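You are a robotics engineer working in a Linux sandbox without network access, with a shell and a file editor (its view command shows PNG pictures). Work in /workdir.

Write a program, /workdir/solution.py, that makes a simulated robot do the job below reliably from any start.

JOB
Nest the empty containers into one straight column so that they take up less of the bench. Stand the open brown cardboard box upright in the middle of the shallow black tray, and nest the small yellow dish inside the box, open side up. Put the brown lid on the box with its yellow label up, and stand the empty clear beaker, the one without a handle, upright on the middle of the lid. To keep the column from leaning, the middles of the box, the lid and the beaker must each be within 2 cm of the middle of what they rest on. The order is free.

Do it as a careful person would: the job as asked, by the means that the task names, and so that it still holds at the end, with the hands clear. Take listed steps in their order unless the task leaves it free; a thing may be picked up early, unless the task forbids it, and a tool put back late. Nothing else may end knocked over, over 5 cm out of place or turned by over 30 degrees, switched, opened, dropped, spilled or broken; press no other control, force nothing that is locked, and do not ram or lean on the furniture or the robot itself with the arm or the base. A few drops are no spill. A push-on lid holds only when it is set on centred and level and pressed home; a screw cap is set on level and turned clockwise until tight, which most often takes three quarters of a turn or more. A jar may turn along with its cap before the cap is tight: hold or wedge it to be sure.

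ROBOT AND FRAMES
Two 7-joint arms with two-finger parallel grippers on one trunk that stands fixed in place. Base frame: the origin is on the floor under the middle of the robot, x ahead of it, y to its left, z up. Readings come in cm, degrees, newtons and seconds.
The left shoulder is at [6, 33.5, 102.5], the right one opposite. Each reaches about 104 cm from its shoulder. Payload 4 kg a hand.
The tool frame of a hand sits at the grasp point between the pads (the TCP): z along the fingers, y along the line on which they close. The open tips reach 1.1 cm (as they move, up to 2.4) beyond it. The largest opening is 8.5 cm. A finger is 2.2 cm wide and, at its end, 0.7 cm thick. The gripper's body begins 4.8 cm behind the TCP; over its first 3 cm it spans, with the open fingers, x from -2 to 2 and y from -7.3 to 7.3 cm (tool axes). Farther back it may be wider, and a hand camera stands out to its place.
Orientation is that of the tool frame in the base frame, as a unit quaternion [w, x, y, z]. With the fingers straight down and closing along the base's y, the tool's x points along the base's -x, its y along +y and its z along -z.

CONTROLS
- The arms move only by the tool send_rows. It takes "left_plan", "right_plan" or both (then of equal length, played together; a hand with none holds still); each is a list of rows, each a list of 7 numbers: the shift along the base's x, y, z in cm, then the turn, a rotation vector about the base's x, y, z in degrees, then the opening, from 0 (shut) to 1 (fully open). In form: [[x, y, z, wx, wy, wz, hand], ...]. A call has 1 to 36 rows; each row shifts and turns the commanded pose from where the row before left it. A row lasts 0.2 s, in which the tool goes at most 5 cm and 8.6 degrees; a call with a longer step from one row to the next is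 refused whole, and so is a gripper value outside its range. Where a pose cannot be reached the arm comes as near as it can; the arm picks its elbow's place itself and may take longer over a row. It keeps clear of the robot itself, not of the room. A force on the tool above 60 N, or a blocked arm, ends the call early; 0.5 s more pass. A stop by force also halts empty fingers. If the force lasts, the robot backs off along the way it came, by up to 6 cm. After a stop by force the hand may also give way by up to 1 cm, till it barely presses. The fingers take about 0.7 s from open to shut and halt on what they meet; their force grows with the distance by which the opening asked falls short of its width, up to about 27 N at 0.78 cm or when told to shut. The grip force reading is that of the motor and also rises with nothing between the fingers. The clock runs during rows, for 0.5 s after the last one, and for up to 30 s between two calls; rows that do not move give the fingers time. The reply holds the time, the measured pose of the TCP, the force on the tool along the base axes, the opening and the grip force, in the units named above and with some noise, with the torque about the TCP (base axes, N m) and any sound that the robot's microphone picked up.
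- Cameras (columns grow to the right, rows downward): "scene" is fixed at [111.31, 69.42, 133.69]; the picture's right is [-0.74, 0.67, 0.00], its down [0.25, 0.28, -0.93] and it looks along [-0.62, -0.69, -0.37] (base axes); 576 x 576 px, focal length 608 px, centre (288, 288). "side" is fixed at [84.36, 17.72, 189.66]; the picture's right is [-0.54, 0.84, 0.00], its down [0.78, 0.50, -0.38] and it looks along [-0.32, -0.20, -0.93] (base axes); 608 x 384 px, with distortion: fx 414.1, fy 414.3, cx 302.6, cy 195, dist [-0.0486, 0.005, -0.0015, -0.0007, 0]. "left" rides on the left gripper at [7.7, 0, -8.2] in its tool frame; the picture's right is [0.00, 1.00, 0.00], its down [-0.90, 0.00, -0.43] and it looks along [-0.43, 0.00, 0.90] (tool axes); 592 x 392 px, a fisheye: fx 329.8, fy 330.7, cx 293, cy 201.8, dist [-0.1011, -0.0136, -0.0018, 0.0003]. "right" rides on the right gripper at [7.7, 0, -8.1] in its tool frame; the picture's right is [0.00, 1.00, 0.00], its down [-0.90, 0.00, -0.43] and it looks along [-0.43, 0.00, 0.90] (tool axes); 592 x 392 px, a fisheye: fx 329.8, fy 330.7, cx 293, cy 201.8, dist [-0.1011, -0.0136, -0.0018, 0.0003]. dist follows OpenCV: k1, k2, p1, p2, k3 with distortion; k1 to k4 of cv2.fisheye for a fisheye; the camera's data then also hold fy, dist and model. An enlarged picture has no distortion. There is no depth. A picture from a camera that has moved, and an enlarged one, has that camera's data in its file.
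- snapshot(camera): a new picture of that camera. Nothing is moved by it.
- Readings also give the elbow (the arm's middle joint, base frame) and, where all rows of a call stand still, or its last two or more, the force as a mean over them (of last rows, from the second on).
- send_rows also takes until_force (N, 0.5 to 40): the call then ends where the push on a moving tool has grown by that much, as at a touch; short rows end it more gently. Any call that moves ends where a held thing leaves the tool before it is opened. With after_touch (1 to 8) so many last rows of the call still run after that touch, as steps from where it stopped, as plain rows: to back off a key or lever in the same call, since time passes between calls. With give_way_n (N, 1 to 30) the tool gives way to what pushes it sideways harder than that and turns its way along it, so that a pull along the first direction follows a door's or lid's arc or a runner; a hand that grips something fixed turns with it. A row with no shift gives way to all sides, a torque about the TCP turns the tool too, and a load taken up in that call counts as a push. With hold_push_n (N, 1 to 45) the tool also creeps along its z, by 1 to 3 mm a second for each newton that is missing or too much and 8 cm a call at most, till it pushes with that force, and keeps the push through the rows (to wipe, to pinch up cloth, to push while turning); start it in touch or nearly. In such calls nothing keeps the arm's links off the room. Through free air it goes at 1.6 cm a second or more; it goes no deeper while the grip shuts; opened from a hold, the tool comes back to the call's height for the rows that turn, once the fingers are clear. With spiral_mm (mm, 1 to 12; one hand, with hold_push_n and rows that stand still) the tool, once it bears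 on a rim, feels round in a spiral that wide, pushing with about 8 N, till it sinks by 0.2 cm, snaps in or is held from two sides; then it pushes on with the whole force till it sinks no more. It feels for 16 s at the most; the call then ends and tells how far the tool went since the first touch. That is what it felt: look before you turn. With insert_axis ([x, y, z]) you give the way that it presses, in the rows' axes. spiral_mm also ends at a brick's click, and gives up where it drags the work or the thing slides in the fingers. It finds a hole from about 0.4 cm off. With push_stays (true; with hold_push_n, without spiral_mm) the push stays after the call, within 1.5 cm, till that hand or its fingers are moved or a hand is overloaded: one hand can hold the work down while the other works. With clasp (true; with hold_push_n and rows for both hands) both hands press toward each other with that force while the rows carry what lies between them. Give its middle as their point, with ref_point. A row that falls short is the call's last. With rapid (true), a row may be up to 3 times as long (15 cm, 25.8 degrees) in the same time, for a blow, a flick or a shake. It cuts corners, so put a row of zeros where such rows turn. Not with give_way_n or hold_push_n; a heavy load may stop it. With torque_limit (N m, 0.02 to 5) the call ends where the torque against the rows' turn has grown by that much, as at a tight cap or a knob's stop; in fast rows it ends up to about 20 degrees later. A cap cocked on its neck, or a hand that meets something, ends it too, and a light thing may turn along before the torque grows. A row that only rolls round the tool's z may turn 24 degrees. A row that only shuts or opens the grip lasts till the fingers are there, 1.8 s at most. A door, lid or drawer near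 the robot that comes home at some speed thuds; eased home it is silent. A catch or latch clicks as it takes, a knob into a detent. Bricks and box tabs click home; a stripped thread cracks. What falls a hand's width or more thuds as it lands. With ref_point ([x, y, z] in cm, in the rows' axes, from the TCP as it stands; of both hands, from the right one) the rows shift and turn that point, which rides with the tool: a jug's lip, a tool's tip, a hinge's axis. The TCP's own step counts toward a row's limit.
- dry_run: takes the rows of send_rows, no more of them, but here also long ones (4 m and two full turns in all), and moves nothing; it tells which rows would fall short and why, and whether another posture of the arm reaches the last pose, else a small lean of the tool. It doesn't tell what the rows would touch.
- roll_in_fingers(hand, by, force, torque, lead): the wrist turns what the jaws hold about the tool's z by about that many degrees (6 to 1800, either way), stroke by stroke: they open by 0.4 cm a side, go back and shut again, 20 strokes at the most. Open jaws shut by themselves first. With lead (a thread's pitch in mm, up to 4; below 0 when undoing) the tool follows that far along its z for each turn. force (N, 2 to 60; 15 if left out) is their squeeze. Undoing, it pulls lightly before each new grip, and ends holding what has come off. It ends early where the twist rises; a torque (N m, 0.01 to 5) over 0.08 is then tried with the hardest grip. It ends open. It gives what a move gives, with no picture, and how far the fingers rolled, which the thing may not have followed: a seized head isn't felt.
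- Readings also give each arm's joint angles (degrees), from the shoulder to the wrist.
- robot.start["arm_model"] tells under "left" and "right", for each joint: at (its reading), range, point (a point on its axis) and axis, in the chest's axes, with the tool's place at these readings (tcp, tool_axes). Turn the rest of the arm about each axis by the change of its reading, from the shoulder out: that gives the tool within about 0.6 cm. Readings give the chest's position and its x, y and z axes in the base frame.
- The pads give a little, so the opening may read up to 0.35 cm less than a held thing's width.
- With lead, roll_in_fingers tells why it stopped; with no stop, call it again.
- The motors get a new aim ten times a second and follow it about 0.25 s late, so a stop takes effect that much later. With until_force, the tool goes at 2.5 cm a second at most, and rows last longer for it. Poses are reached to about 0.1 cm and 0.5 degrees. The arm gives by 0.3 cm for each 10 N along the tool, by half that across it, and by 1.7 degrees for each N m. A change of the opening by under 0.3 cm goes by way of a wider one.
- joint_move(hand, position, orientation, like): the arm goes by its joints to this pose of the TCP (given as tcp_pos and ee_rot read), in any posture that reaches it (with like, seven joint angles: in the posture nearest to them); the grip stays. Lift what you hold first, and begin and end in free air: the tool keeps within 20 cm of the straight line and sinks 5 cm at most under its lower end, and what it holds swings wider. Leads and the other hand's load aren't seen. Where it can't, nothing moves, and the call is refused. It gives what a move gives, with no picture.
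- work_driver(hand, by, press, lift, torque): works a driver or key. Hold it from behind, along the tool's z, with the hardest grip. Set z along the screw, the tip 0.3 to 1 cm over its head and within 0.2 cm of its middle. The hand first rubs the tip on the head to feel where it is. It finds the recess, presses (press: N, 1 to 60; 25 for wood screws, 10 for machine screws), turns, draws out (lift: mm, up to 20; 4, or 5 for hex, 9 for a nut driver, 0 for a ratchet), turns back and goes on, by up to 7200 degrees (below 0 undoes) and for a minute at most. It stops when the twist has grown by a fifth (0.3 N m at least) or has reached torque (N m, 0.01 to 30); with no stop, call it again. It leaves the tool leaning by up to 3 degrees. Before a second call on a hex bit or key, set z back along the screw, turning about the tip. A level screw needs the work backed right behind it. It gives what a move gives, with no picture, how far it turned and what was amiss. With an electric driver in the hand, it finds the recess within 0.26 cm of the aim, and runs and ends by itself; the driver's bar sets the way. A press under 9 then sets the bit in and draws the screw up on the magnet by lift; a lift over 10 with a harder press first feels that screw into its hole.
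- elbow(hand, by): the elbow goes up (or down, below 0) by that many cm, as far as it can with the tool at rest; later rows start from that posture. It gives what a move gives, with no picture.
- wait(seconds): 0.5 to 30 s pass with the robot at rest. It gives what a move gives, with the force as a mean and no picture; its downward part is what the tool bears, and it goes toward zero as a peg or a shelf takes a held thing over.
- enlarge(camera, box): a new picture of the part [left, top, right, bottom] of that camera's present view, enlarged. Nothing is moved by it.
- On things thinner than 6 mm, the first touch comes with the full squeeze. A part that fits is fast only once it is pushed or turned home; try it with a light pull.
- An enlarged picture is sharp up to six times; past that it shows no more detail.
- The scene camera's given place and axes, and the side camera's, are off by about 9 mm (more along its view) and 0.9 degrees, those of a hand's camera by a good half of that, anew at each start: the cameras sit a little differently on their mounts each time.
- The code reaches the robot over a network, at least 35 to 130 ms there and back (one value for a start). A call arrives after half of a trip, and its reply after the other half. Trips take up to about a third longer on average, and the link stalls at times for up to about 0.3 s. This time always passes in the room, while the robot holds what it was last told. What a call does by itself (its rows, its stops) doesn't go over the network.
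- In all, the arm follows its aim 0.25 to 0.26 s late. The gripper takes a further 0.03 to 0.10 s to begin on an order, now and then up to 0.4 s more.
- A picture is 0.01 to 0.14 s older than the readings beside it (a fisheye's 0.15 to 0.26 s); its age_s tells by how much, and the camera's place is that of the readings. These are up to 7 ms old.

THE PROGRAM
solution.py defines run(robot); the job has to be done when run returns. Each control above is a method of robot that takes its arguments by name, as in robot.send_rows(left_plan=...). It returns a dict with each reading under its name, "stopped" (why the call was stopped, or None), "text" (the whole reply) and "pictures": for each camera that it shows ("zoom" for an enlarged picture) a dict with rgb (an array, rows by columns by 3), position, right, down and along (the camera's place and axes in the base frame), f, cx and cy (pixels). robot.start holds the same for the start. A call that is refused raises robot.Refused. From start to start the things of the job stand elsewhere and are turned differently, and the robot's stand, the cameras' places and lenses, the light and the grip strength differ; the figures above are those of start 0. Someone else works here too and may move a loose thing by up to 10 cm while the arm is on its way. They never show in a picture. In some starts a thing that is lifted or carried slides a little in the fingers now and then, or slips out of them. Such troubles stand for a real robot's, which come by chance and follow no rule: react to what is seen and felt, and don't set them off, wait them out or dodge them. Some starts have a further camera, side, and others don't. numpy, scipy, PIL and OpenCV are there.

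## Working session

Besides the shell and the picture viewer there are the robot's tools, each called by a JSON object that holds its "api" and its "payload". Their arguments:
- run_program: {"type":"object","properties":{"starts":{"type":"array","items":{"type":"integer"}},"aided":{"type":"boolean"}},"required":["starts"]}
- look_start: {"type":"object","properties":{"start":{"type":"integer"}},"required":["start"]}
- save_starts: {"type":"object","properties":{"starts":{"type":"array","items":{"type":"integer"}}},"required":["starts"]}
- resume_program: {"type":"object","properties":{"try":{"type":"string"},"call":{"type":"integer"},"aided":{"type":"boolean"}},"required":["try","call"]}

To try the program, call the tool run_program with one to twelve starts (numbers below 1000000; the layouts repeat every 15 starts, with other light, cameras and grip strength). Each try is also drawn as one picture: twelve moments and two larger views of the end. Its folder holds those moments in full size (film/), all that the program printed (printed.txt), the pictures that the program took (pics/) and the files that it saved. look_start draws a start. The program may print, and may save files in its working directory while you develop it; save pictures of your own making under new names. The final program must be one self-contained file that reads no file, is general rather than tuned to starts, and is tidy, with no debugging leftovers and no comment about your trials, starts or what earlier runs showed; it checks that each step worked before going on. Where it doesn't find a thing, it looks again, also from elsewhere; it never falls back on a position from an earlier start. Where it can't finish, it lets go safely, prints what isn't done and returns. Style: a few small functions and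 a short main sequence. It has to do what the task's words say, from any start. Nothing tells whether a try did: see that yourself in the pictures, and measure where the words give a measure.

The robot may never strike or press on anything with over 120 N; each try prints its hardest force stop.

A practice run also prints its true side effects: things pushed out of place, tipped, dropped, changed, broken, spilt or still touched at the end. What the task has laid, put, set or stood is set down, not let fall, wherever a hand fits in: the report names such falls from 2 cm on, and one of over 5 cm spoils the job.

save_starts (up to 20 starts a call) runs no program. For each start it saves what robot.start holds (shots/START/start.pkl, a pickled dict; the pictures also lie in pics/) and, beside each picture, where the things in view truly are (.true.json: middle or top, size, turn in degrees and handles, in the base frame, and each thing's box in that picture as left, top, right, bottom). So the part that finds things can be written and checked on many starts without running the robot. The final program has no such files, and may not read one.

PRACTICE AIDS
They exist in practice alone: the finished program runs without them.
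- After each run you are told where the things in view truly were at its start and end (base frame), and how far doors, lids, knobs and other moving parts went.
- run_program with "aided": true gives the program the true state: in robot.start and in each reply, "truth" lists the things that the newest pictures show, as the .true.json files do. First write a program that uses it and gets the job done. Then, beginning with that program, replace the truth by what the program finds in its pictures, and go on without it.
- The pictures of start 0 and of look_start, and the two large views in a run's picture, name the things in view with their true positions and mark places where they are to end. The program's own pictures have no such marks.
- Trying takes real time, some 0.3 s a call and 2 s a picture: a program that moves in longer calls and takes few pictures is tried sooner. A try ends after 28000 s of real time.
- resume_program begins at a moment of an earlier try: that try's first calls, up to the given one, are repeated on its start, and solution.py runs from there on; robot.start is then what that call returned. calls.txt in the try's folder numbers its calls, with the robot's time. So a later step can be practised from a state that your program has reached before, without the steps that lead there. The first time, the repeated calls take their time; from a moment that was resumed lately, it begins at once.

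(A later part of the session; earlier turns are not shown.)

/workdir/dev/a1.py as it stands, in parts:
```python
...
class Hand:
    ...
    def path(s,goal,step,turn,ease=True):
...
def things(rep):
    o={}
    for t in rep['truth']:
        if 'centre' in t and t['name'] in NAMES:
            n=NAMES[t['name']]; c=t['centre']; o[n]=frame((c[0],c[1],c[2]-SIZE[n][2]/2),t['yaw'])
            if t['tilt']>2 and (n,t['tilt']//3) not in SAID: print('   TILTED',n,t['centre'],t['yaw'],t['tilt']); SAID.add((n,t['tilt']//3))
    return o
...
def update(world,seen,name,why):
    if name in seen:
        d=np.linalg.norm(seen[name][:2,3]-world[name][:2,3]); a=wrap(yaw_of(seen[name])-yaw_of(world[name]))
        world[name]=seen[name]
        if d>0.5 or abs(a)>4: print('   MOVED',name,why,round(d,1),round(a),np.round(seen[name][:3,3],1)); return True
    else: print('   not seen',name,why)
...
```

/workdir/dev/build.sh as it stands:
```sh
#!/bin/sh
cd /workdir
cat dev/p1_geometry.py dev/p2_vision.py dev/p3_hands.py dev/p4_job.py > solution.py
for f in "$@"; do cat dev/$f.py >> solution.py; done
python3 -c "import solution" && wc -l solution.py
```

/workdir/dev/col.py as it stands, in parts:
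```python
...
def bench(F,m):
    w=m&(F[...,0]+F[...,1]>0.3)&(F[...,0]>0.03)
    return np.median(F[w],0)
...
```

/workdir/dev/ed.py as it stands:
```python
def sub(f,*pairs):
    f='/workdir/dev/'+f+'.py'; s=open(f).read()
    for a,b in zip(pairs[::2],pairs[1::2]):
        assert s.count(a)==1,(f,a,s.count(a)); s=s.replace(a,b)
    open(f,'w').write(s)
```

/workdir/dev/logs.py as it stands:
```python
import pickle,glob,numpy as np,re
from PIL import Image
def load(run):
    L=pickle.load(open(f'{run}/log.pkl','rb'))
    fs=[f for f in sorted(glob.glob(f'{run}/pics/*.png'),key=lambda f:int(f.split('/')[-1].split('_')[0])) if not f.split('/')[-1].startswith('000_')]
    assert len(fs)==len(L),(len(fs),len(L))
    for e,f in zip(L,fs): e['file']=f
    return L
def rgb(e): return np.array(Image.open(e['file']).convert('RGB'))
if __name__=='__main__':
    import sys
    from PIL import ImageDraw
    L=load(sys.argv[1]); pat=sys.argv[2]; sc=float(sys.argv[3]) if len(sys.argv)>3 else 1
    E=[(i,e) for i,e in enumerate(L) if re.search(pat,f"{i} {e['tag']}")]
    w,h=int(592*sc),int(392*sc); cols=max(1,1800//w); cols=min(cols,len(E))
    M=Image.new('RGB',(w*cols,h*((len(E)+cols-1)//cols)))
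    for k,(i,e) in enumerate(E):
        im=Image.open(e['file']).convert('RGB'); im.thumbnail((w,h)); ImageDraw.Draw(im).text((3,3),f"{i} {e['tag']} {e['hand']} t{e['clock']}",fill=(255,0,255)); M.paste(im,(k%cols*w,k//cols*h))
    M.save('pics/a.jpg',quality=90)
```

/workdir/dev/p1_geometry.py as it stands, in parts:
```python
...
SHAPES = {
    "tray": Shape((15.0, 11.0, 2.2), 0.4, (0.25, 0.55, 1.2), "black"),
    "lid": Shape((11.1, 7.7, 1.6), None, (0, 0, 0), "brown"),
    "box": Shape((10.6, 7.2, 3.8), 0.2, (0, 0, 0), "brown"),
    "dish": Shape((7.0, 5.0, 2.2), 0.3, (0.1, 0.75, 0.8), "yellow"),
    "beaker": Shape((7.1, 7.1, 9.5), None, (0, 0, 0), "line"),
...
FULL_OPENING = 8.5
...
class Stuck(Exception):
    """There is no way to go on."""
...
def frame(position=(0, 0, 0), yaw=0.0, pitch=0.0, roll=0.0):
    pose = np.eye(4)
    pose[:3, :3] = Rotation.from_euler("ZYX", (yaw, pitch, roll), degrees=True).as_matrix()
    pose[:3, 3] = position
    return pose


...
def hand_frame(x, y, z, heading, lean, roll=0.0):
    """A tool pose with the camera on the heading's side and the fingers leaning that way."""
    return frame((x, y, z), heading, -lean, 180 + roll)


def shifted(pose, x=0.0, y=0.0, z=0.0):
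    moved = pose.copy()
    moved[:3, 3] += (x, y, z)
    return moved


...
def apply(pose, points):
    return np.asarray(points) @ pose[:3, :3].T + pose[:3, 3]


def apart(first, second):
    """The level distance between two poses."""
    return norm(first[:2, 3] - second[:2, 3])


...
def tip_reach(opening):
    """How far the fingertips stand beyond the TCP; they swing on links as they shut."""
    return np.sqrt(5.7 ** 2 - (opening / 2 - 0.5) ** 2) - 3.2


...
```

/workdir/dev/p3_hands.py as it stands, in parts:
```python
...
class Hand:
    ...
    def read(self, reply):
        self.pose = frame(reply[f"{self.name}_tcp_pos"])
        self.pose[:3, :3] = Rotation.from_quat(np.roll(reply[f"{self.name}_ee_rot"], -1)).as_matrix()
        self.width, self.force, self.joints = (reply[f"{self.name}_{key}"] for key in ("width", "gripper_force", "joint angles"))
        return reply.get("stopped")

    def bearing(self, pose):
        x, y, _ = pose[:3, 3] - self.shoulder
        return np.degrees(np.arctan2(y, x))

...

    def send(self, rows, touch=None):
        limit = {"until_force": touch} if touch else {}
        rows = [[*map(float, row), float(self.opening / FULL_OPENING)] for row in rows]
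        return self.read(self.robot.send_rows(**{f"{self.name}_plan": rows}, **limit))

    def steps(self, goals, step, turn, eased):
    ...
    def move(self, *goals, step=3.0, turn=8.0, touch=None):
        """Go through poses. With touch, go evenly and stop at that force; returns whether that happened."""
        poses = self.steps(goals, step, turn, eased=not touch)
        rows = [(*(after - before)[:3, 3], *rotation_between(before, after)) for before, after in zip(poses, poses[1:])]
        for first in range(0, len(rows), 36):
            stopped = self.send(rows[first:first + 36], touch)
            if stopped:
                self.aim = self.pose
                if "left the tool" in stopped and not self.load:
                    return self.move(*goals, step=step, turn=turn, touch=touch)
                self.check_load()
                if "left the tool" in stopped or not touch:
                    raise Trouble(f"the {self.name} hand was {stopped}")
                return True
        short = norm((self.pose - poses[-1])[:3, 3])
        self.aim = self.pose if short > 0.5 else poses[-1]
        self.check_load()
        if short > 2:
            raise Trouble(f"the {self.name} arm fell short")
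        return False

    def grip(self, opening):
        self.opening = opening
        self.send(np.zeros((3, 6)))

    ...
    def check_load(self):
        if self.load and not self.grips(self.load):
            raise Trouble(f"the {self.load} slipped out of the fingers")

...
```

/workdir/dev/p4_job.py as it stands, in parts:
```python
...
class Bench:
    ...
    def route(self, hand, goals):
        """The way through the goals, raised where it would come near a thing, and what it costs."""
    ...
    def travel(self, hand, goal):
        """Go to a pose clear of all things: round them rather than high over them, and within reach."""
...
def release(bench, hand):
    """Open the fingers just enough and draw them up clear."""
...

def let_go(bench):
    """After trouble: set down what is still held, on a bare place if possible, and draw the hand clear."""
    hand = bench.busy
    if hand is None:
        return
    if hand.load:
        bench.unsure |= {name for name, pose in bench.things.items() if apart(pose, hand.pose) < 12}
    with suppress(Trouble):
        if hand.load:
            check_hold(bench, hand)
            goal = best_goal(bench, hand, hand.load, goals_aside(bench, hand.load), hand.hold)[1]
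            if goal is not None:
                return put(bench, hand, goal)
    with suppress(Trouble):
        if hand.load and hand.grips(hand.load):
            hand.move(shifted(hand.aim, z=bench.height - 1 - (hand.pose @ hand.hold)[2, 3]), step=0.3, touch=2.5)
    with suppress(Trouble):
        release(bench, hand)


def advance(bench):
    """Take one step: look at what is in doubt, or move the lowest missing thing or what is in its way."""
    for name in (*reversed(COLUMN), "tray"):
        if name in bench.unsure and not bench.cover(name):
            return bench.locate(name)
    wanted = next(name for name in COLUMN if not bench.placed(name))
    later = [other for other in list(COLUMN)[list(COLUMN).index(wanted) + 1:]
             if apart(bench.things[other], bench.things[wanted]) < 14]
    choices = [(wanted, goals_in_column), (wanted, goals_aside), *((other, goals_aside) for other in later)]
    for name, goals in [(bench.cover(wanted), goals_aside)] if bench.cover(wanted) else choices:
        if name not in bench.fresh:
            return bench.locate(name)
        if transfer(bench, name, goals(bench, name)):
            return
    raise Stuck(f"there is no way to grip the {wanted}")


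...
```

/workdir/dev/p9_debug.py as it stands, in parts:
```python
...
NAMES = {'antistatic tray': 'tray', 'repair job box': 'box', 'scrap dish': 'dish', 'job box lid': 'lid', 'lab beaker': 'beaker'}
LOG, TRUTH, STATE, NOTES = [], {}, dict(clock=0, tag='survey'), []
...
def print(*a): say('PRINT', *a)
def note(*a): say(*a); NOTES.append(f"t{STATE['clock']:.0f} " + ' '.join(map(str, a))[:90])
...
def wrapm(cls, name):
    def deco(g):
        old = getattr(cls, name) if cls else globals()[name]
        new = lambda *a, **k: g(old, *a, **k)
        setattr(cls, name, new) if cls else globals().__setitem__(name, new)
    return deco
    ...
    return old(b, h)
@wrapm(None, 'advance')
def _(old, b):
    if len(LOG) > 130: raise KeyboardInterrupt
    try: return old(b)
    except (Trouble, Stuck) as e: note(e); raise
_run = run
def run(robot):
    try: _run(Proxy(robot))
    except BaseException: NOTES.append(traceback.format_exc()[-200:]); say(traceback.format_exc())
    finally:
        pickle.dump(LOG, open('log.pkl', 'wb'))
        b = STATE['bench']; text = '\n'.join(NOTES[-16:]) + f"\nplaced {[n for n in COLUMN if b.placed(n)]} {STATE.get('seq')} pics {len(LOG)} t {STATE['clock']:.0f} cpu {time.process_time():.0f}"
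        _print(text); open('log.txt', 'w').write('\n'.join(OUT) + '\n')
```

```bash
cd /workdir && cat dev/lv.py; tail -32 runs/021_start0/log.txt | cut -c1-170
```

```text
import sys; sys.path.insert(0,'dev')
import logs,pickle,re,time
from PIL import Image, ImageDraw
for f in ('p1_geometry','p2_vision'): exec(open(f'dev/{f}.py').read())
np.set_printoptions(suppress=True,linewidth=200,precision=2)
NAMES = {'antistatic tray':'tray','repair job box':'box','scrap dish':'dish','job box lid':'lid','lab beaker':'beaker'}
def truth(e):
    return {NAMES[t['name']]:frame((t['centre'][0],t['centre'][1],t['centre'][2]-SHAPES[NAMES[t['name']]].size[2]/2),t['yaw']) for t in e['truth'] if 'centre' in t and t['name'] in NAMES}
def load(run):
    L=logs.load(run)
    for h in ('left','right'):
        E=[e for e in L if e['hand']==h]; last=E[-1]
        for e in E: e['mount'],e['colour']=last['mount'],last['colour']
    return L
def mk(e):
    v=View(dict(e['pic'],rgb=logs.rgb(e)),e['mount'],[apply(e['pose'],b) for b in finger_blocks(e['width'])]); v.e=e; v.split_tones(e['colour']); return v
def err(P,T): return np.r_[P[:3,3]-T[:3,3],(yaw_of(P)-yaw_of(T)+90)%180-90,tilt_of(P)]
def draw(v,things,others=None,scale=1):
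    im=logs.rgb(v.e).copy(); im[v.free<0.5]=im[v.free<0.5]//2+40
    im=cv2.resize(im,None,fx=scale,fy=scale,interpolation=cv2.INTER_CUBIC)
    for n,P in things.items():
        _,px,nm,tone=outline(v,n,P,things if others is None else others)
        if len(px)==0: continue
        o,c=edge_offsets(v,tone,px,nm,4)
        for p,ok in zip(px,(c>0.35)&(abs(o)<2.5)): cv2.circle(im,tuple(np.round((p+0.5)*scale-0.5).astype(int)),1,(0,255,0) if ok else (255,0,255),-1)
    return im
def sheet(ims,cols=3,out='pics/a.jpg'):
    while len(ims)%cols: ims.append(np.zeros_like(ims[0]))
    Image.fromarray(np.vstack([np.hstack(ims[i:i+cols]) for i in range(0,len(ims),cols)])).save(out,quality=88)
if __name__=='__main__':
    # lv.py truth|est RUN idx... [RUN idx...]
    ims=[]
    for a in sys.argv[2:]:
        if not a.isdigit(): L=load(a); continue
        e=L[int(a)]; v=mk(e)
        im=logs.rgb(e).copy() if sys.argv[1]=='raw' else draw(v,truth(e) if sys.argv[1]=='truth' else L[min(int(a)+1,len(L)-1)]['things'])
        cv2.putText(im,f"{a} {e['tag']} t{e['clock']:.0f}",(3,14),0,0.5,(255,255,255)); ims.append(im)
    sheet(ims,min(3,len(ims)))
t158 the dish slipped out of the fingers
t158 PRINT Trying again: the dish slipped out of the fingers
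t159   release dish off goal [-0.92  1.73  4.96] w 0.01
t170   find #29 tray [-0.16 -0.01  0.04  0.06  0.    0.  ] agr 0.98 
t170   find #29 box [-0.1   0.05  0.04 -0.1   0.    0.  ] agr 1.00 
t170   find #29 dish [-0.06  0.01  0.04 -0.39  0.    0.  ] agr 0.99 MOVED 0.9
t180   confirm #31 tray [-0.06 -0.21  0.04 -0.22  0.    0.  ] agr 0.98 46 shift 0.22
t180   confirm #31 box [-0.12 -1.05  0.04  0.37  0.    0.  ] agr 0.84 25 shift 1.11
t180   find #31 lid [-0.08 -0.06  0.04  0.07  0.    0.  ] agr 0.98 
t186   find #33 tray [-0.11 -0.04  0.04 -0.05  0.    0.  ] agr 1.00 
t186   find #33 dish [-0.01 -0.02  0.04 -0.42  0.    0.  ] agr 1.00 
t186   find #33 box [-0.05 -0.01  0.04 -0.14  0.    0.  ] agr 1.00 
t186 PICK lid right [ 66.61 -35.06  88.     0.07  20.    -0.  ]
t192   confirm #34 lid [-0.07 -0.05  0.04  0.02  0.    0.  ] agr 1.00 93 shift 0.02
t196   confirm #35 lid [-0.1  -0.07  0.04 -0.03  0.    0.  ] agr 1.00 73 shift 0.04
t199   lifted w 7.76 7.27 13.1
t199 PUT lid [66.72 -0.23 90.76 -0.48 19.92  0.06]
t203 DROP lid [-0.2 -7.5  6. ]
t206    lies (array([-0.2, -8. ,  2.1]), 20)
t206 the lid slipped out of the fingers
t206 PRINT Trying again: the lid slipped out of the fingers
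t207   release lid off goal [-0.12 -7.48  3.23] w 7.32
t217   confirm #39 tray [-0.14 -0.05  0.04 -0.    0.    0.  ] agr 1.00 64 shift 0.03
t217   confirm #39 box [-0.07 -0.05  0.04 -0.13  0.    0.  ] agr 1.00 42 shift 0.04
t217   confirm #39 dish [-0.03 -0.1   0.04  0.16  0.    0.  ] agr 1.00 40 shift 0.08
t217   find #39 lid [-0.06 -0.06  0.16  0.28 20.37 20.  ] agr 1.00 
t223   find #41 tray [-0.12 -0.04  0.04 -0.03  0.    0.  ] agr 0.97 
t223   find #41 box [-0.06 -0.01  0.04 -0.14  0.    0.  ] agr 1.00 
t223   find #41 dish [-0.01 -0.03  0.04 -0.48  0.    0.  ] agr 1.00 
t223 there is no way to grip the lid
t223 PRINT Giving up: there is no way to grip the lid
t229 PRINT Not done: the lid is not known to be in its place; the beaker is not known to be in its place
```

```bash
cd /workdir && for r in 010_start9 018_start2 019_start14 020_start21; do echo == $r; cat runs/$r/log.txt runs/$r/printed.txt 2>/dev/null | grep -E "slipped|release.*off goal|lifted|left the tool" | cut -c1-150 | head -22; done; for r in runs/02[02]_* runs/019_*; do echo $r $(grep -E "hold #" $r/log.txt | awk '{print $4}' | tr '\n' ' '); done | head -0; cat dev/logs.py
```

```text
== 010_start9
t122   lifted w 7.12 6.86 6.0
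t132   release box off goal [ 0.1   0.08 -0.09] w 7.12
t164   lifted w 0.26 0 16.9
t170    stop: stopped in row 26 (left hand): the held thing left the tool
t170 dish: the dish slipped out of the fingers
Trying again: the dish slipped out of the fingers
t170   release dish off goal [-0.05  0.88  5.1 ] w 0.0
t221   lifted w 0.28 0 16.8
t232   release dish off goal [-0.01  0.04  0.02] w 0.28
t265   lifted w 7.72 7.03 17.0
t284   release lid off goal [-0.07  0.03  0.08] w 7.72
t418    stop: stopped in row 4 (left hand): the held thing left the tool
t418 beaker: the beaker slipped out of the fingers
Trying again: the beaker slipped out of the fingers
t418   release beaker off goal [ 4.67 20.37  1.44] w 6.35
t445   lifted w 6.94 6.19 21.0
t459   release beaker off goal [ 0.05  0.07 -0.07] w 6.94
t493   lifted w 6.99 6.31 17.5
t507   release beaker off goal [-0.11  0.07  0.06] w 6.96
t541   lifted w 6.86 6.43 12.2
t555   release beaker off goal [0.04 0.1  0.03] w 6.81
t589   lifted w 7.06 6.43 12.9
== 018_start2
hook (-0.1, -0.1, -1.5) BAD 90.2 ze 0.14 t 0 8 box [0.  0.1] F -0.9 5s Trouble('the lid slipped out of the fingers')
    raise Trouble(f"the {self.load} slipped out of the fingers")
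<run_path>.Trouble: the lid slipped out of the fingers
== 019_start14
t108   lifted w 7.07 6.86 8.9
t120   release box off goal [-0.03  0.06 -0.09] w 7.07
t152   lifted w 0.27 0 32.4
t155    stop: stopped in row 15 (left hand): the held thing left the tool
t155 dish: the dish slipped out of the fingers
t155 PRINT Trying again: the dish slipped out of the fingers
t155   release dish off goal [3.79 5.03 5.47] w 0.02
t185   lifted w 0.34 0 1.2
t186    stop: stopped in row 3 (left hand): the held thing left the tool
t186 dish: the dish slipped out of the fingers
t186 PRINT Trying again: the dish slipped out of the fingers
t186   release dish off goal [ 4.42 10.45  2.04] w 0.0
t207   lifted w 0.29 0 32.3
t221   release dish off goal [ 0.   -0.08 -0.11] w 0.29
t252   lifted w 7.72 7.27 18.4
t277   release lid off goal [0.03 0.09 0.09] w 7.72
t307   lifted w 6.98 6.67 14.1
t318   release beaker off goal [0.1  0.02 0.07] w 6.92
t155 dish: the dish slipped out of the fingers
t186 dish: the dish slipped out of the fingers
== 020_start21
Trying again: the dish slipped out of the fingers
import pickle,glob,numpy as np,re
from PIL import Image
def load(run):
    L=pickle.load(open(f'{run}/log.pkl','rb'))
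    fs=[f for f in sorted(glob.glob(f'{run}/pics/*.png'),key=lambda f:int(f.split('/')[-1].split('_')[0])) if not f.split('/')[-1].startswith('000_')]
    assert len(fs)==len(L),(len(fs),len(L))
    for e,f in zip(L,fs): e['file']=f
    return L
def rgb(e): return np.array(Image.open(e['file']).convert('RGB'))
if __name__=='__main__':
    import sys
    from PIL import ImageDraw
    L=load(sys.argv[1]); pat=sys.argv[2]; sc=float(sys.argv[3]) if len(sys.argv)>3 else 1
    E=[(i,e) for i,e in enumerate(L) if re.search(pat,f"{i} {e['tag']}")]
    w,h=int(592*sc),int(392*sc); cols=max(1,1800//w); cols=min(cols,len(E))
    M=Image.new('RGB',(w*cols,h*((len(E)+cols-1)//cols)))
    for k,(i,e) in enumerate(E):
        im=Image.open(e['file']).convert('RGB'); im.thumbnail((w,h)); ImageDraw.Draw(im).text((3,3),f"{i} {e['tag']} {e['hand']} t{e['clock']}",fill=(255,0,255)); M.paste(im,(k%cols*w,k//cols*h))
    M.save('pics/a.jpg',quality=90)grep: runs/020_start21/log.txt: No such file or directory
```

```bash
cd /workdir && cat dev/ed.py && python3 - <<'E'
import sys; sys.path.insert(0,'dev')
from ed import sub
sub('dev/p3_hands.py',
'''    def send(self, rows, touch=None):
        limit = {"until_force": touch} if touch else {}
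        rows = [[*map(float, row), float(self.opening / FULL_OPENING)] for row in rows]
        return self.read(self.robot.send_rows(**{f"{self.name}_plan": rows}, **limit))
''','''    def send(self, rows, **options):
        rows = [[*map(float, row), float(self.opening / FULL_OPENING)] for row in rows]
        return self.read(self.robot.send_rows(**{f"{self.name}_plan": rows}, **options))
''',
'''self.send(rows[first:first + 36], touch)''','''self.send(rows[first:first + 36], **({"until_force": touch} if touch else {}))''')
sub('dev/p4_job.py',
'''def let_go(bench):''','''def drag_clear(bench, name):
    """Draw a thing that lies too close to the tray to be gripped away from it, with the shut fingertips on it."""
    pose, tray, shape = bench.things[name], bench.things["tray"], SHAPES[name]
    away = np.append((pose - tray)[:2, 3] / apart(pose, tray), 0)
    hand = max(bench.hands, key=lambda hand: hand.side * pose[1, 3])
    spot = apply(pose, (0, 0, shape.wall or shape.size[2])) + (0 if shape.wall else 1.5) * away
    tool = hand_frame(*spot, hand.bearing(pose), 15) @ frame((0, 0, -tip_reach(0)))
    hand.opening = 0
    bench.travel(hand, shifted(tool, z=shape.size[2] + 2))
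    bench.unsure.add(name)
    if hand.move(shifted(tool, z=-2), step=0.3, touch=2):
        hand.send([(*(away / 5), 0, 0, 0)] * 18, hold_push_n=2.5)
    hand.aim = hand.pose
    release(bench, hand)


def let_go(bench):''',
'''    raise Stuck(f"there is no way to grip the {wanted}")
''','''    if not 5 < apart(bench.things[wanted], bench.things["tray"]) < 14:
        raise Stuck(f"there is no way to grip the {wanted}")
    drag_clear(bench, wanted)
''')
sub('dev/p9_debug.py','if len(LOG) > 130','if len(LOG) > 220',
'''@wrapm(None, 'advance')''','''@wrapm(None, 'drag_clear')
def _(old, b, name): STATE['tag'] = 'drag ' + name; note('DRAG', name); return old(b, name)
@wrapm(None, 'advance')''','NOTES[-16:]','NOTES[-22:]')
E
cat > dev/p9_drop.py <<'E'

DROPS = {}
@wrapm(Bench, 'travel')
def _(old, b, h, goal):
    if not DROPS:
        rng = np.random.default_rng(int(sum(b.hands[0].robot.start['left_joint angles']) * 100 + sum(b.hands[0].robot.start['pictures']['left']['rgb'].ravel()[::997].astype(int))))
        DROPS.update({n: [rng.uniform(*r) for r in rs] for n, rs in WHICH.items()}, done=0)
    if DROPS.get(h.load) and apart(goal @ h.hold, b.things['tray']) < 4:
        d = DROPS[h.load].pop(0); poses = b.route(h, [goal])[0]
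        k = next(k for k, p in enumerate(poses) if apart(p @ h.hold, goal @ h.hold) < d + 1)
        h.move(*poses[:k + 1], step=2.5); keep = h.opening
        at = ((h.pose @ h.hold) - b.things['tray'])[:3, 3].round(1)
        h.grip(min(8.5, h.width + 0.7)); h.grip(keep)
        t = {NAMES[t['name']]: t for t in h.robot.snapshot(camera='scene').get('truth', []) if 'centre' in t and t['name'] in NAMES}.get(h.load)
        LOG.append(dict(LOG[-1], tag='scene'))
        note('DROP', h.load, at, 'lies', t and np.round(np.array(t['centre']) - b.things['tray'][:3, 3], 1), t and t['tilt'])
        h.check_load()
    return old(b, h, goal)
WHICH = {'dish': [(7, 10), (5, 7), (3, 5)], 'lid': [(7.5, 8.5), (5.5, 7.5), (4, 5.5)]}
E
sed -i "s/except (Trouble, Stuck) as e: note(e); raise/except (Trouble, Stuck) as e:\n        (say if 'slipped' in str(e) and 'DROPS' in globals() else note)(e); raise/" dev/p9_debug.py; dev/build.sh p9_debug p9_drop
```

```text
def sub(f,*pairs):
    f='/workdir/dev/'+f+'.py'; s=open(f).read()
    for a,b in zip(pairs[::2],pairs[1::2]):
        assert s.count(a)==1,(f,a,s.count(a)); s=s.replace(a,b)
    open(f,'w').write(s)
1141 solution.pyTraceback (most recent call last):
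  File "<stdin>", line 3, in <module>
  File "/workdir/dev/ed.py", line 2, in sub
    f='/workdir/dev/'+f+'.py'; s=open(f).read()
                                 ~~~~^^^
FileNotFoundError: [Errno 2] No such file or directory: '/workdir/dev/dev/p3_hands.py.py'
```

{"api": "run_program", "payload": {"starts": [0,2,5,7], "aided": true}}

```text
start 0: the program ran to its end; ended at 515 s after 314 calls; force stops 0; side effects: scrap dish tipped; picture: runs/023_start0/film.png
truly, at the start (base frame, cm): repair job box middle [54.8, -22.4, 87.9], turned 0.0 degrees; antistatic tray top [67.0, 0.0, 86.3], turned 0.0 degrees; scrap dish middle [53.1, 25.0, 87.1], turned 57.0 degrees; repair job box top [54.8, -22.4, 86.2], turned 0.0 degrees; job box lid middle [67.0, -35.0, 86.8], turned 0.0 degrees; lab beaker middle [61.8, 42.1, 90.7], turned -17.0 degrees; antistatic tray middle [67.0, 0.0, 87.1], turned 0.0 degrees; job label middle [67.0, -35.0, 87.6], turned 0.0 degrees
truly, at the end (base frame, cm): repair job box middle [67.0, 0.0, 88.3], turned 0.0 degrees; antistatic tray top [67.0, 0.0, 86.3], turned 0.0 degrees; scrap dish middle [63.3, 11.6, 88.5], turned 3.0 degrees; repair job box top [67.0, 0.0, 86.6], turned 0.0 degrees; job box lid middle [67.0, -35.0, 86.8], turned 0.0 degrees; lab beaker middle [61.8, 42.1, 90.7], turned -17.0 degrees; job label middle [67.0, -35.0, 87.6], turned 0.0 degrees; fine screwdriver middle [77.1, -47.6, 86.5], turned 92.0 degrees; fine screwdriver middle [78.8, -48.0, 86.5], turned 90.0 degrees; antistatic brush middle [79.0, 52.0, 86.8], turned 0.0 degrees; fine screwdriver middle [80.5, -48.4, 86.5], turned 88.0 degrees; supply lead plug middle [83.8, 30.0, 86.3], turned -90.0 degrees; solder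 reel middle [84.2, -50.5, 87.3], turned -90.0 degrees; cleaning cloth middle [61.9, 66.8, 86.1]; green test board middle [88.5, -43.5, 86.5], turned -86.0 degrees; blue audio board middle [83.5, 58.2, 86.5], turned -98.0 degrees
truly, parts that move: reset lever turns from 0 (shut) to 22 (open) degrees: -0 at the start, -0 to -0 on the way, -0 at the end; fan push switch slides from 0 (shut) to 3 (open) mm: -0 at the start, -0 to -0 on the way, -0 at the end; disc hub turns from 0 (shut) to 360 (open) degrees: -0 at the start, -0 to -0 on the way, -0 at the end; fan rotor turns from 0 (shut) to 360 (open) degrees: 0 at the start, 0 to 0 on the way, 0 at the end
t141 DROP dish [-4.   8.6  5.9] lies [-3.8  8.8  1.1] 0
t174 DROP dish [-2.7  5.1  6. ] lies [-3.6 11.7  2.5] 90
t502 the dish is not to be seen
placed ['box'] bo BO bo di DI di bo DI di  pics 95 t 515 cpu 70

start 2: the program ran to its end; ended at 328 s after 231 calls; force stops 0; side effects: none; picture: runs/023_start2/film.png
truly, at the start (base frame, cm): repair job box middle [74.6, -20.3, 87.9], turned 0.0 degrees; antistatic tray top [72.0, 0.0, 86.3], turned 0.0 degrees; scrap dish middle [58.3, 27.7, 87.1], turned -89.0 degrees; repair job box top [74.6, -20.3, 86.2], turned 0.0 degrees; job box lid middle [72.0, -35.0, 86.8], turned 0.0 degrees; lab beaker middle [61.7, 40.0, 90.7], turned 16.0 degrees; job label middle [72.0, -35.0, 87.6], turned 0.0 degrees; antistatic tray middle [72.0, 0.0, 87.1], turned 0.0 degrees
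truly, at the end (base frame, cm): repair job box middle [72.1, 0.0, 88.3], turned 0.0 degrees; antistatic tray top [72.0, 0.0, 86.3], turned 0.0 degrees; scrap dish middle [73.0, -0.1, 87.7], turned 180.0 degrees; repair job box top [72.1, 0.0, 86.6], turned 0.0 degrees; job box lid middle [72.2, -7.8, 88.1], turned 0.0 degrees; lab beaker middle [61.7, 40.0, 90.7], turned 16.0 degrees; fine screwdriver middle [82.1, -47.6, 86.5], turned 92.0 degrees; fine screwdriver middle [83.8, -48.0, 86.5], turned 90.0 degrees; antistatic brush middle [84.0, 52.0, 86.8], turned 0.0 degrees; fine screwdriver middle [85.5, -48.4, 86.5], turned 88.0 degrees; cleaning cloth middle [66.8, 66.8, 86.1]; job label middle [72.2, -8.2, 88.9], turned 0.0 degrees; supply lead plug middle [88.8, 30.0, 86.3], turned -90.0 degrees; solder reel middle [89.2, -50.5, 87.3], turned -90.0 degrees; green test board middle [93.5, -43.5, 86.5], turned -86.0 degrees; blue audio board middle [88.5, 58.2, 86.5], turned -98.0 degrees
truly, parts that move: reset lever turns from 0 (shut) to 22 (open) degrees: -0 at the start, -0 to -0 on the way, -0 at the end; disc hub turns from 0 (shut) to 360 (open) degrees: -0 at the start, -0 to -0 on the way, -0 at the end; lens sled slides from 0 (shut) to 11 (open) mm: 0 at the start, 0 to 0 on the way, 0 at the end; fan push switch slides from 0 (shut) to 3 (open) mm: -0 at the start, -0 to -0 on the way, -0 at the end; fan rotor turns from 0 (shut) to 360 (open) degrees: 0 at the start, 0 to 0 on the way, 0 at the end
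t181 DROP dish [-1.3  5.7  6.1] lies [-3.   9.6  1.1] 0
t220 DROP dish [-0.6  3.5  6. ] lies [0.9 9.  1.1] 0
t303 DROP lid [ 0.1 -7.3  6. ] lies [ 0.2 -7.8  2.1] 21
t320 there is no way to grip the lid
placed ['box', 'dish'] bo BO bo di DI di bo DI di DI di DI di li LI li di  pics 63 t 328 cpu 22

start 5: the program ran to its end; ended at 770 s after 509 calls; force stops 0; side effects: job label tipped; picture: runs/023_start5/film.png
truly, at the start (base frame, cm): repair job box middle [67.1, -15.3, 87.9], turned 0.0 degrees; antistatic tray top [67.0, 0.0, 86.3], turned 0.0 degrees; scrap dish middle [69.0, 33.1, 87.1], turned 121.0 degrees; repair job box top [67.1, -15.3, 86.2], turned 0.0 degrees; job box lid middle [67.0, -35.0, 86.8], turned 0.0 degrees; lab beaker middle [72.5, 22.9, 90.7], turned 102.0 degrees; antistatic tray middle [67.0, 0.0, 87.1], turned 0.0 degrees; job label middle [67.0, -35.0, 87.6], turned 0.0 degrees
truly, at the end (base frame, cm): repair job box middle [66.9, 0.0, 88.3], turned 0.0 degrees; antistatic tray top [67.0, 0.0, 86.3], turned 0.0 degrees; scrap dish middle [66.1, 0.0, 87.7], turned 180.0 degrees; repair job box top [66.9, 0.0, 86.6], turned 0.0 degrees; job box lid middle [65.0, -13.6, 86.9], turned 0.0 degrees; lab beaker middle [72.5, 22.9, 90.7], turned 102.0 degrees; fine screwdriver middle [77.1, -47.6, 86.5], turned 92.0 degrees; fine screwdriver middle [78.8, -48.0, 86.5], turned 90.0 degrees; antistatic brush middle [79.0, 52.0, 86.8], turned 0.0 degrees; fine screwdriver middle [80.5, -48.4, 86.5], turned 88.0 degrees; job label middle [65.0, -13.6, 86.0], turned 0.0 degrees; supply lead plug middle [83.8, 30.0, 86.3], turned -90.0 degrees; cleaning cloth middle [61.8, 66.8, 86.1]; solder reel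 middle [84.2, -50.5, 87.3], turned -90.0 degrees; green test board middle [88.5, -43.5, 86.5], turned -86.0 degrees; blue audio board middle [83.5, 58.2, 86.5], turned -98.0 degrees
truly, parts that move: reset lever turns from 0 (shut) to 22 (open) degrees: -0 at the start, -0 to -0 on the way, -0 at the end; fan push switch slides from 0 (shut) to 3 (open) mm: -0 at the start, -0 to -0 on the way, -0 at the end; disc hub turns from 0 (shut) to 360 (open) degrees: -0 at the start, -0 to -0 on the way, -0 at the end; fan rotor turns from 0 (shut) to 360 (open) degrees: 0 at the start, 0 to 0 on the way, 0 at the end; lens sled slides from 0 (shut) to 11 (open) mm: 0 at the start, 0 to 0 on the way, 0 at the end
t140 DROP dish [-0.5  9.1  6. ] lies [-0.5  9.2  1.1] 0
t174 DROP dish [0.  5.5 6.4] lies [-1.9  9.9  1.1] 0
t203 the dish is not where it was
t239 DROP dish [1.1 4.3 5.9] lies [ 0.5 10.3  1.1] 0
t316 DROP lid [ 0.  -9.2  6. ] lies [-0.1 -9.2  1.9] 17
t347 DROP lid [ 0.  -6.   5.7] lies [-0.2 -6.2  2.8] 34
t376 aside lid
t417 DROP lid [-2.  -5.   5.9] lies [-2.  -8.2  3.9] 82
t756 the lid is not to be seen
placed [] bo BO bo di DI be di DI di DI di DI di DI di li LI li di LI li tr LI li di LI li  pics 147 t 770 cpu 107

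start 7: the program ran to its end; ended at 314 s after 219 calls; force stops 0; side effects: none; picture: runs/023_start7/film.png
truly, at the start (base frame, cm): repair job box middle [71.3, -18.3, 87.9], turned 0.0 degrees; antistatic tray top [67.0, 5.0, 86.3], turned 0.0 degrees; scrap dish middle [74.3, 34.3, 87.1], turned -8.0 degrees; repair job box top [71.3, -18.3, 86.2], turned 0.0 degrees; job box lid middle [67.0, -30.0, 86.8], turned 0.0 degrees; lab beaker middle [53.9, 30.9, 90.7], turned -43.0 degrees; antistatic tray middle [67.0, 5.0, 87.1], turned 0.0 degrees
truly, at the end (base frame, cm): repair job box middle [66.8, 4.9, 88.3], turned 0.0 degrees; antistatic tray top [67.0, 4.8, 86.3], turned 0.0 degrees; scrap dish middle [66.0, 4.8, 87.7], turned 180.0 degrees; repair job box top [66.8, 4.9, 86.6], turned 0.0 degrees; job box lid middle [66.7, -3.4, 88.1], turned -1.0 degrees; lab beaker middle [53.9, 30.9, 90.7], turned -43.0 degrees; fine screwdriver middle [77.1, -42.6, 86.5], turned 92.0 degrees; fine screwdriver middle [78.8, -43.0, 86.5], turned 90.0 degrees; fine screwdriver middle [80.5, -43.4, 86.5], turned 88.0 degrees; supply lead plug middle [83.8, 35.0, 86.3], turned -90.0 degrees; solder reel middle [84.2, -45.5, 87.3], turned -90.0 degrees; antistatic brush middle [79.0, 57.0, 86.8], turned 0.0 degrees; green test board middle [88.5, -38.5, 86.5], turned -86.0 degrees; job label middle [66.7, -3.7, 88.9], turned -1.0 degrees; cleaning cloth middle [61.9, 71.8, 86.1]; antistatic tray middle [67.0, 4.8, 87.1], turned 0.0 degrees
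truly, parts that move: fan push switch slides from 0 (shut) to 3 (open) mm: -0 at the start, -0 to -0 on the way, -0 at the end; reset lever turns from 0 (shut) to 22 (open) degrees: -0 at the start, -0 to -0 on the way, -0 at the end; disc hub turns from 0 (shut) to 360 (open) degrees: -0 at the start, -0 to -0 on the way, -0 at the end; lens sled slides from 0 (shut) to 11 (open) mm: 0 at the start, 0 to 0 on the way, 0 at the end; fan rotor turns from 0 (shut) to 360 (open) degrees: 0 at the start, 0 to 0 on the way, 0 at the end
t178 DROP dish [1.8 6.8 6.1] lies [ 1.2 10.   1.1] 0
t210 DROP dish [-0.1  5.4  6.5] lies [-2.2  8.6  1.1] 0
t288 DROP lid [-0.1 -7.4  5.9] lies [-0.1 -8.2  2.1] 20
t306 there is no way to grip the lid
placed ['box', 'dish'] bo BO bo di DI di DI di bo DI di DI di li LI li di  pics 59 t 314 cpu 21
```

```bash
cd /workdir && python3 - <<'E'
import sys; sys.path.insert(0,'dev')
from ed import sub
sub('p3_hands',
'''    def send(self, rows, touch=None):
        limit = {"until_force": touch} if touch else {}
        rows = [[*map(float, row), float(self.opening / FULL_OPENING)] for row in rows]
        return self.read(self.robot.send_rows(**{f"{self.name}_plan": rows}, **limit))
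''','''    def send(self, rows, **options):
        rows = [[*map(float, row), float(self.opening / FULL_OPENING)] for row in rows]
        return self.read(self.robot.send_rows(**{f"{self.name}_plan": rows}, **options))
''',
'''self.send(rows[first:first + 36], touch)''','''self.send(rows[first:first + 36], **({"until_force": touch} if touch else {}))''')
sub('p4_job',
'''def let_go(bench):''','''def drag_clear(bench, name):
    """Draw a thing that lies too close to the tray to be gripped away from it, with the shut fingertips on it."""
    pose, tray, shape = bench.things[name], bench.things["tray"], SHAPES[name]
    away = np.append((pose - tray)[:2, 3] / apart(pose, tray), 0)
    hand = max(bench.hands, key=lambda hand: hand.side * pose[1, 3])
    spot = apply(pose, (0, 0, shape.wall or shape.size[2])) + (0 if shape.wall else 1.5) * away
    tool = hand_frame(*spot, hand.bearing(pose), 15) @ frame((0, 0, -tip_reach(0)))
    hand.opening = 0
    bench.travel(hand, shifted(tool, z=shape.size[2] + 2))
    bench.unsure.add(name)
    if hand.move(shifted(tool, z=-2), step=0.3, touch=2):
        hand.send([(*(away / 5), 0, 0, 0)] * 18, hold_push_n=2.5)
    hand.aim = hand.pose
    release(bench, hand)


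def let_go(bench):''',
'''    raise Stuck(f"there is no way to grip the {wanted}")
''','''    if not 5 < apart(bench.things[wanted], bench.things["tray"]) < 14:
        raise Stuck(f"there is no way to grip the {wanted}")
    drag_clear(bench, wanted)
''')
sub('p9_debug','if len(LOG) > 130','if len(LOG) > 220',
'''@wrapm(None, 'advance')''','''@wrapm(None, 'drag_clear')
def _(old, b, name): STATE['tag'] = 'drag ' + name; note('DRAG', name); return old(b, name)
@wrapm(None, 'advance')''','NOTES[-16:]','NOTES[-22:]')
sub('p9_drop',"WHICH = {'dish': [(7, 10), (5, 7), (3, 5)], 'lid': [(7.5, 8.5), (5.5, 7.5), (4, 5.5)]}","WHICH = {'lid': [(7, 8), (6, 7.5), (7, 9)]}")
E
dev/build.sh p9_debug p9_drop
```

```text
1160 solution.py
```

{"api": "run_program", "payload": {"starts": [2,7,0], "aided": true}}

```text
start 2: the program ran to its end; ended at 779 s after 469 calls; force stops 0; side effects: none; picture: runs/024_start2/film.png
truly, at the start (base frame, cm): repair job box middle [74.6, -20.3, 87.9], turned 0.0 degrees; antistatic tray top [72.0, 0.0, 86.3], turned 0.0 degrees; scrap dish middle [58.3, 27.7, 87.1], turned -89.0 degrees; repair job box top [74.6, -20.3, 86.2], turned 0.0 degrees; job box lid middle [72.0, -35.0, 86.8], turned 0.0 degrees; lab beaker middle [61.7, 40.0, 90.7], turned 16.0 degrees; job label middle [72.0, -35.0, 87.6], turned 0.0 degrees; antistatic tray middle [72.0, 0.0, 87.1], turned 0.0 degrees
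truly, at the end (base frame, cm): repair job box middle [72.1, 0.4, 88.3], turned 0.0 degrees; antistatic tray top [72.0, 0.3, 86.3], turned 0.0 degrees; scrap dish middle [73.1, 0.3, 87.7], turned -179.0 degrees; repair job box top [72.1, 0.4, 86.6], turned 0.0 degrees; job box lid middle [71.9, -7.7, 88.1], turned 0.0 degrees; lab beaker middle [61.7, 40.0, 90.7], turned 16.0 degrees; fine screwdriver middle [82.1, -47.6, 86.5], turned 92.0 degrees; fine screwdriver middle [83.8, -48.0, 86.5], turned 90.0 degrees; antistatic brush middle [84.0, 52.0, 86.8], turned 0.0 degrees; fine screwdriver middle [85.5, -48.4, 86.5], turned 88.0 degrees; cleaning cloth middle [66.8, 66.8, 86.1]; job label middle [71.9, -8.0, 88.9], turned 0.0 degrees; supply lead plug middle [88.8, 30.0, 86.3], turned -90.0 degrees; solder reel middle [89.2, -50.5, 87.3], turned -90.0 degrees; green test board middle [93.5, -43.5, 86.5], turned -86.0 degrees; blue audio board middle [88.5, 58.2, 86.5], turned -98.0 degrees
truly, parts that move: reset lever turns from 0 (shut) to 22 (open) degrees: -0 at the start, -0 to -0 on the way, -0 at the end; disc hub turns from 0 (shut) to 360 (open) degrees: -0 at the start, -0 to -0 on the way, -0 at the end; lens sled slides from 0 (shut) to 11 (open) mm: 0 at the start, 0 to 0 on the way, 0 at the end; fan push switch slides from 0 (shut) to 3 (open) mm: -0 at the start, -0 to -0 on the way, -0 at the end; fan rotor turns from 0 (shut) to 360 (open) degrees: 0 at the start, 0 to 0 on the way, 0 at the end
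t360 DRAG lid
t379 DRAG lid
t398 DRAG lid
t417 DRAG lid
t436 DRAG lid
t454 DRAG lid
t473 DRAG lid
t492 DRAG lid
t511 DRAG lid
t530 DRAG lid
t549 DRAG lid
t568 DRAG lid
t587 DRAG lid
t606 DRAG lid
t625 DRAG lid
t643 DRAG lid
t662 DRAG lid
t681 DRAG lid
t700 DRAG lid
t718 DRAG lid
t737 DRAG lid
t756 DRAG lid
placed ['box', 'dish'] bo BO bo di DI di li LI li di li li li li li li li li li li li li li li li li li li li li li li li li li li li li li li  pics 98 t 779 cpu 30

start 7: the program ran to its end; ended at 798 s after 496 calls; force stops 0; side effects: none; picture: runs/024_start7/film.png
truly, at the start (base frame, cm): repair job box middle [71.3, -18.3, 87.9], turned 0.0 degrees; antistatic tray top [67.0, 5.0, 86.3], turned 0.0 degrees; scrap dish middle [74.3, 34.3, 87.1], turned -8.0 degrees; repair job box top [71.3, -18.3, 86.2], turned 0.0 degrees; job box lid middle [67.0, -30.0, 86.8], turned 0.0 degrees; lab beaker middle [53.9, 30.9, 90.7], turned -43.0 degrees; antistatic tray middle [67.0, 5.0, 87.1], turned 0.0 degrees
truly, at the end (base frame, cm): repair job box middle [66.9, 5.3, 88.3], turned 0.0 degrees; antistatic tray top [67.1, 5.2, 86.3], turned 0.0 degrees; scrap dish middle [66.2, 5.1, 87.7], turned 180.0 degrees; repair job box top [66.9, 5.3, 86.6], turned 0.0 degrees; job box lid middle [66.7, -2.3, 88.2], turned 0.0 degrees; lab beaker middle [53.9, 30.9, 90.7], turned -43.0 degrees; fine screwdriver middle [77.1, -42.6, 86.5], turned 92.0 degrees; fine screwdriver middle [78.8, -43.0, 86.5], turned 90.0 degrees; fine screwdriver middle [80.5, -43.4, 86.5], turned 88.0 degrees; supply lead plug middle [83.8, 35.0, 86.3], turned -90.0 degrees; solder reel middle [84.2, -45.5, 87.3], turned -90.0 degrees; antistatic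 brush middle [79.0, 57.0, 86.8], turned 0.0 degrees; green test board middle [88.5, -38.5, 86.5], turned -86.0 degrees; antistatic tray middle [67.1, 5.2, 87.1], turned 0.0 degrees; cleaning cloth middle [61.9, 71.8, 86.1]; supply lead middle [91.7, 44.9, 86.3]
truly, parts that move: reset lever turns from 0 (shut) to 22 (open) degrees: -0 at the start, -0 to -0 on the way, -0 at the end; fan push switch slides from 0 (shut) to 3 (open) mm: -0 at the start, -0 to -0 on the way, -0 at the end; disc hub turns from 0 (shut) to 360 (open) degrees: -0 at the start, -0 to -0 on the way, -0 at the end; lens sled slides from 0 (shut) to 11 (open) mm: 0 at the start, 0 to 0 on the way, 0 at the end; fan rotor turns from 0 (shut) to 360 (open) degrees: 0 at the start, 0 to 0 on the way, 0 at the end
t376 DRAG lid
t394 DRAG lid
t412 DRAG lid
t431 DRAG lid
t449 DRAG lid
t468 DRAG lid
t486 DRAG lid
t505 DRAG lid
t523 DRAG lid
t542 DRAG lid
t561 DRAG lid
t579 DRAG lid
t598 DRAG lid
t616 DRAG lid
t635 DRAG lid
t653 DRAG lid
t672 DRAG lid
t690 DRAG lid
t709 DRAG lid
t728 DRAG lid
t764 DROP lid [-0.2 -6.9  4.5] lies [-0.3 -7.2  2.2] 23
t782 DRAG lid
placed ['box', 'dish'] bo BO bo di DI di DI di li LI li di li li li li li li li li li li li li li li li li li li li li li li li li li li li LI li di  pics 107 t 798 cpu 33

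start 0: the program ran to its end; ended at 771 s after 470 calls; force stops 0; side effects: none; picture: runs/024_start0/film.png
truly, at the start (base frame, cm): repair job box middle [54.8, -22.4, 87.9], turned 0.0 degrees; antistatic tray top [67.0, 0.0, 86.3], turned 0.0 degrees; scrap dish middle [53.1, 25.0, 87.1], turned 57.0 degrees; repair job box top [54.8, -22.4, 86.2], turned 0.0 degrees; job box lid middle [67.0, -35.0, 86.8], turned 0.0 degrees; lab beaker middle [61.8, 42.1, 90.7], turned -17.0 degrees; antistatic tray middle [67.0, 0.0, 87.1], turned 0.0 degrees; job label middle [67.0, -35.0, 87.6], turned 0.0 degrees
truly, at the end (base frame, cm): repair job box middle [67.0, 0.2, 88.3], turned 0.0 degrees; antistatic tray top [67.1, 0.2, 86.3], turned 0.0 degrees; scrap dish middle [67.9, 0.1, 87.7], turned 0.0 degrees; repair job box top [67.0, 0.2, 86.6], turned 0.0 degrees; job box lid middle [67.2, -8.5, 88.0], turned 0.0 degrees; lab beaker middle [61.8, 42.1, 90.7], turned -17.0 degrees; fine screwdriver middle [77.1, -47.6, 86.5], turned 92.0 degrees; fine screwdriver middle [78.8, -48.0, 86.5], turned 90.0 degrees; antistatic brush middle [79.0, 52.0, 86.8], turned 0.0 degrees; fine screwdriver middle [80.5, -48.4, 86.5], turned 88.0 degrees; supply lead plug middle [83.8, 30.0, 86.3], turned -90.0 degrees; job label middle [67.2, -8.8, 88.8], turned 0.0 degrees; cleaning cloth middle [61.9, 66.8, 86.1]; solder reel middle [84.2, -50.5, 87.3], turned -90.0 degrees; green test board middle [88.5, -43.5, 86.5], turned -86.0 degrees; supply lead middle [91.7, 39.9, 86.3]
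truly, parts that move: reset lever turns from 0 (shut) to 22 (open) degrees: -0 at the start, -0 to -0 on the way, -0 at the end; fan push switch slides from 0 (shut) to 3 (open) mm: -0 at the start, -0 to -0 on the way, -0 at the end; disc hub turns from 0 (shut) to 360 (open) degrees: -0 at the start, -0 to -0 on the way, -0 at the end; fan rotor turns from 0 (shut) to 360 (open) degrees: 0 at the start, 0 to 0 on the way, 0 at the end
t360 DRAG lid
t379 DRAG lid
t397 DRAG lid
t416 DRAG lid
t434 DRAG lid
t453 DRAG lid
t472 DRAG lid
t490 DRAG lid
t509 DRAG lid
t527 DRAG lid
t546 DRAG lid
t564 DRAG lid
t582 DRAG lid
t601 DRAG lid
t619 DRAG lid
t638 DRAG lid
t656 DRAG lid
t674 DRAG lid
t693 DRAG lid
t712 DRAG lid
t730 DRAG lid
t748 DRAG lid
placed ['box', 'dish'] bo BO bo di DI di li LI li di li li li li li li li li li li li li li li li li li li li li li li li li li li li li li li  pics 98 t 771 cpu 36
```

```bash
cd /workdir && grep -n -A9 -m2 "DRAG" runs/024_start2/log.txt | cut -c1-170; grep -n "hold_push" runs/024_start2/calls.txt | head -3 | cut -c1-400; n=$(grep -n -m1 "hold_push" runs/024_start2/calls.txt | cut -d: -f1); sed -n "$((n-3)),$((n+3))p" runs/024_start2/calls.txt | cut -c1-300; head -3 runs/024_start2/calls.txt | cut -c1-200
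```

```text
58:t208 DRAG lid
59-t215    stop: stopped in row 17 (right hand): touch
60-t227   confirm #39 tray [ 0.    0.04  0.03 -0.04  0.    0.  ] agr 1.00 65 shift 0.04
61-t227   confirm #39 box [0.06 0.03 0.03 0.03 0.   0.  ] agr 1.00 42 shift 0.03
62-t227   find #39 lid [-0.01 -0.04  0.09  0.19 22.65 23.  ] agr 1.00 
63:t227 DRAG lid
64-t234    stop: stopped in row 17 (right hand): touch
65-t246   confirm #41 tray [-0.02  0.04  0.03 -0.12  0.    0.  ] agr 0.97 65 shift 0.04
66-t246   confirm #41 box [0.03 0.04 0.03 0.1  0.   0.  ] agr 1.00 42 shift 0.04
67-t246   find #41 lid [-0.04 -0.03  0.02  0.17 21.8  22.  ] agr 1.00 
68-t246 DRAG lid
69-t253    stop: stopped in row 17 (right hand): touch
70-t265   confirm #43 tray [-0.    0.04  0.03  0.04  0.    0.  ] agr 0.98 65 shift 0.04
71-t265   confirm #43 box [0.05 0.04 0.03 0.14 0.   0.  ] agr 1.00 43 shift 0.03
72-t265   find #43 lid [-0.05 -0.04  0.08  0.06 22.24 22.  ] agr 1.00 
1 2.1 s joint_move
2 5.9 s joint_move
3 7.6 s send_rowssed: invalid option -- '3'
Usage: sed [OPTION]... {script-only-if-no-other-script} [input-file]...

  -n, --quiet, --silent
                 suppress automatic printing of pattern space
      --debug
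                 annotate program execution
  -e script, --expression=script
                 add the script to the commands to be executed
  -f script-file, --file=script-file
                 add the contents of script-file to the commands to be executed
  --follow-symlinks
                 follow symlinks when processing in place
  -i[SUFFIX], --in-place[=SUFFIX]
                 edit files in place (makes backup if SUFFIX supplied)
  -l N, --line-length=N
                 specify the desired line-wrap length for the 'l' command
  --posix
                 disable all GNU extensions.
  -E, -r, --regexp-extended
                 use extended regular expressions in the script
                 (for portability use POSIX -E).
  -s, --separate
                 consider files as separate rather than as a single,
                 continuous long stream.
      --sandbox
                 operate in sandbox mode (disable e/r/w commands).
  -u, --unbuffered
                 load minimal amounts of data from the input files and flush
                 the output buffers more often
  -z, --null-data
                 separate lines by NUL characters
      --help     display this help and exit
      --version  output version information and exit

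If no -e, --expression, -f, or --file option is given, then the first
non-option argument is taken as the sed script to interpret.  All
remaining arguments are names of input files; if no input files are
specified, then the standard input is read.

GNU sed home page: <https://www.gnu.org/software/sed/>.
General help using GNU software: <https://www.gnu.org/gethelp/>.
```

```bash
cd /workdir && awk '$2>205 && $2<228' runs/024_start2/calls.txt | tr '\n' ';'; cat > solution.py <<'E'
import numpy as np
def show(r):
    print(r['clock'], r['right_tcp_pos'], r['right_force'], r['right_width'], r.get('stopped'), [ (t['centre'],t['tilt']) for t in r.get('truth',[]) if t['name']=='job box lid' and 'centre' in t])
def run(robot):
    show(robot.start)
    robot.snapshot(camera='scene'); show(robot.snapshot(camera='right')|{k:robot.start[k] for k in ('clock','right_tcp_pos','right_force','right_width')})
    for k in range(3):
        r=robot.send_rows(right_plan=[[0,-0.2,0,0,0,0,0]]*6, hold_push_n=2.5); show(r)
    print(r['text'][:300])
    robot.snapshot(camera='right')
E
```

```text
136 206.9 s send_rows;137 208.0 s wait;138 208.2 s snapshot;139 210.7 s send_rows;140 214.7 s send_rows;141 219.0 s send_rows;142 220.4 s send_rows;143 221.7 s send_rows;144 223.1 s send_rows;145 224.2 s wait;146 224.4 s snapshot;147 226.3 s send_rows;148 227.4 s wait;149 227.6 s snapshot;
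```

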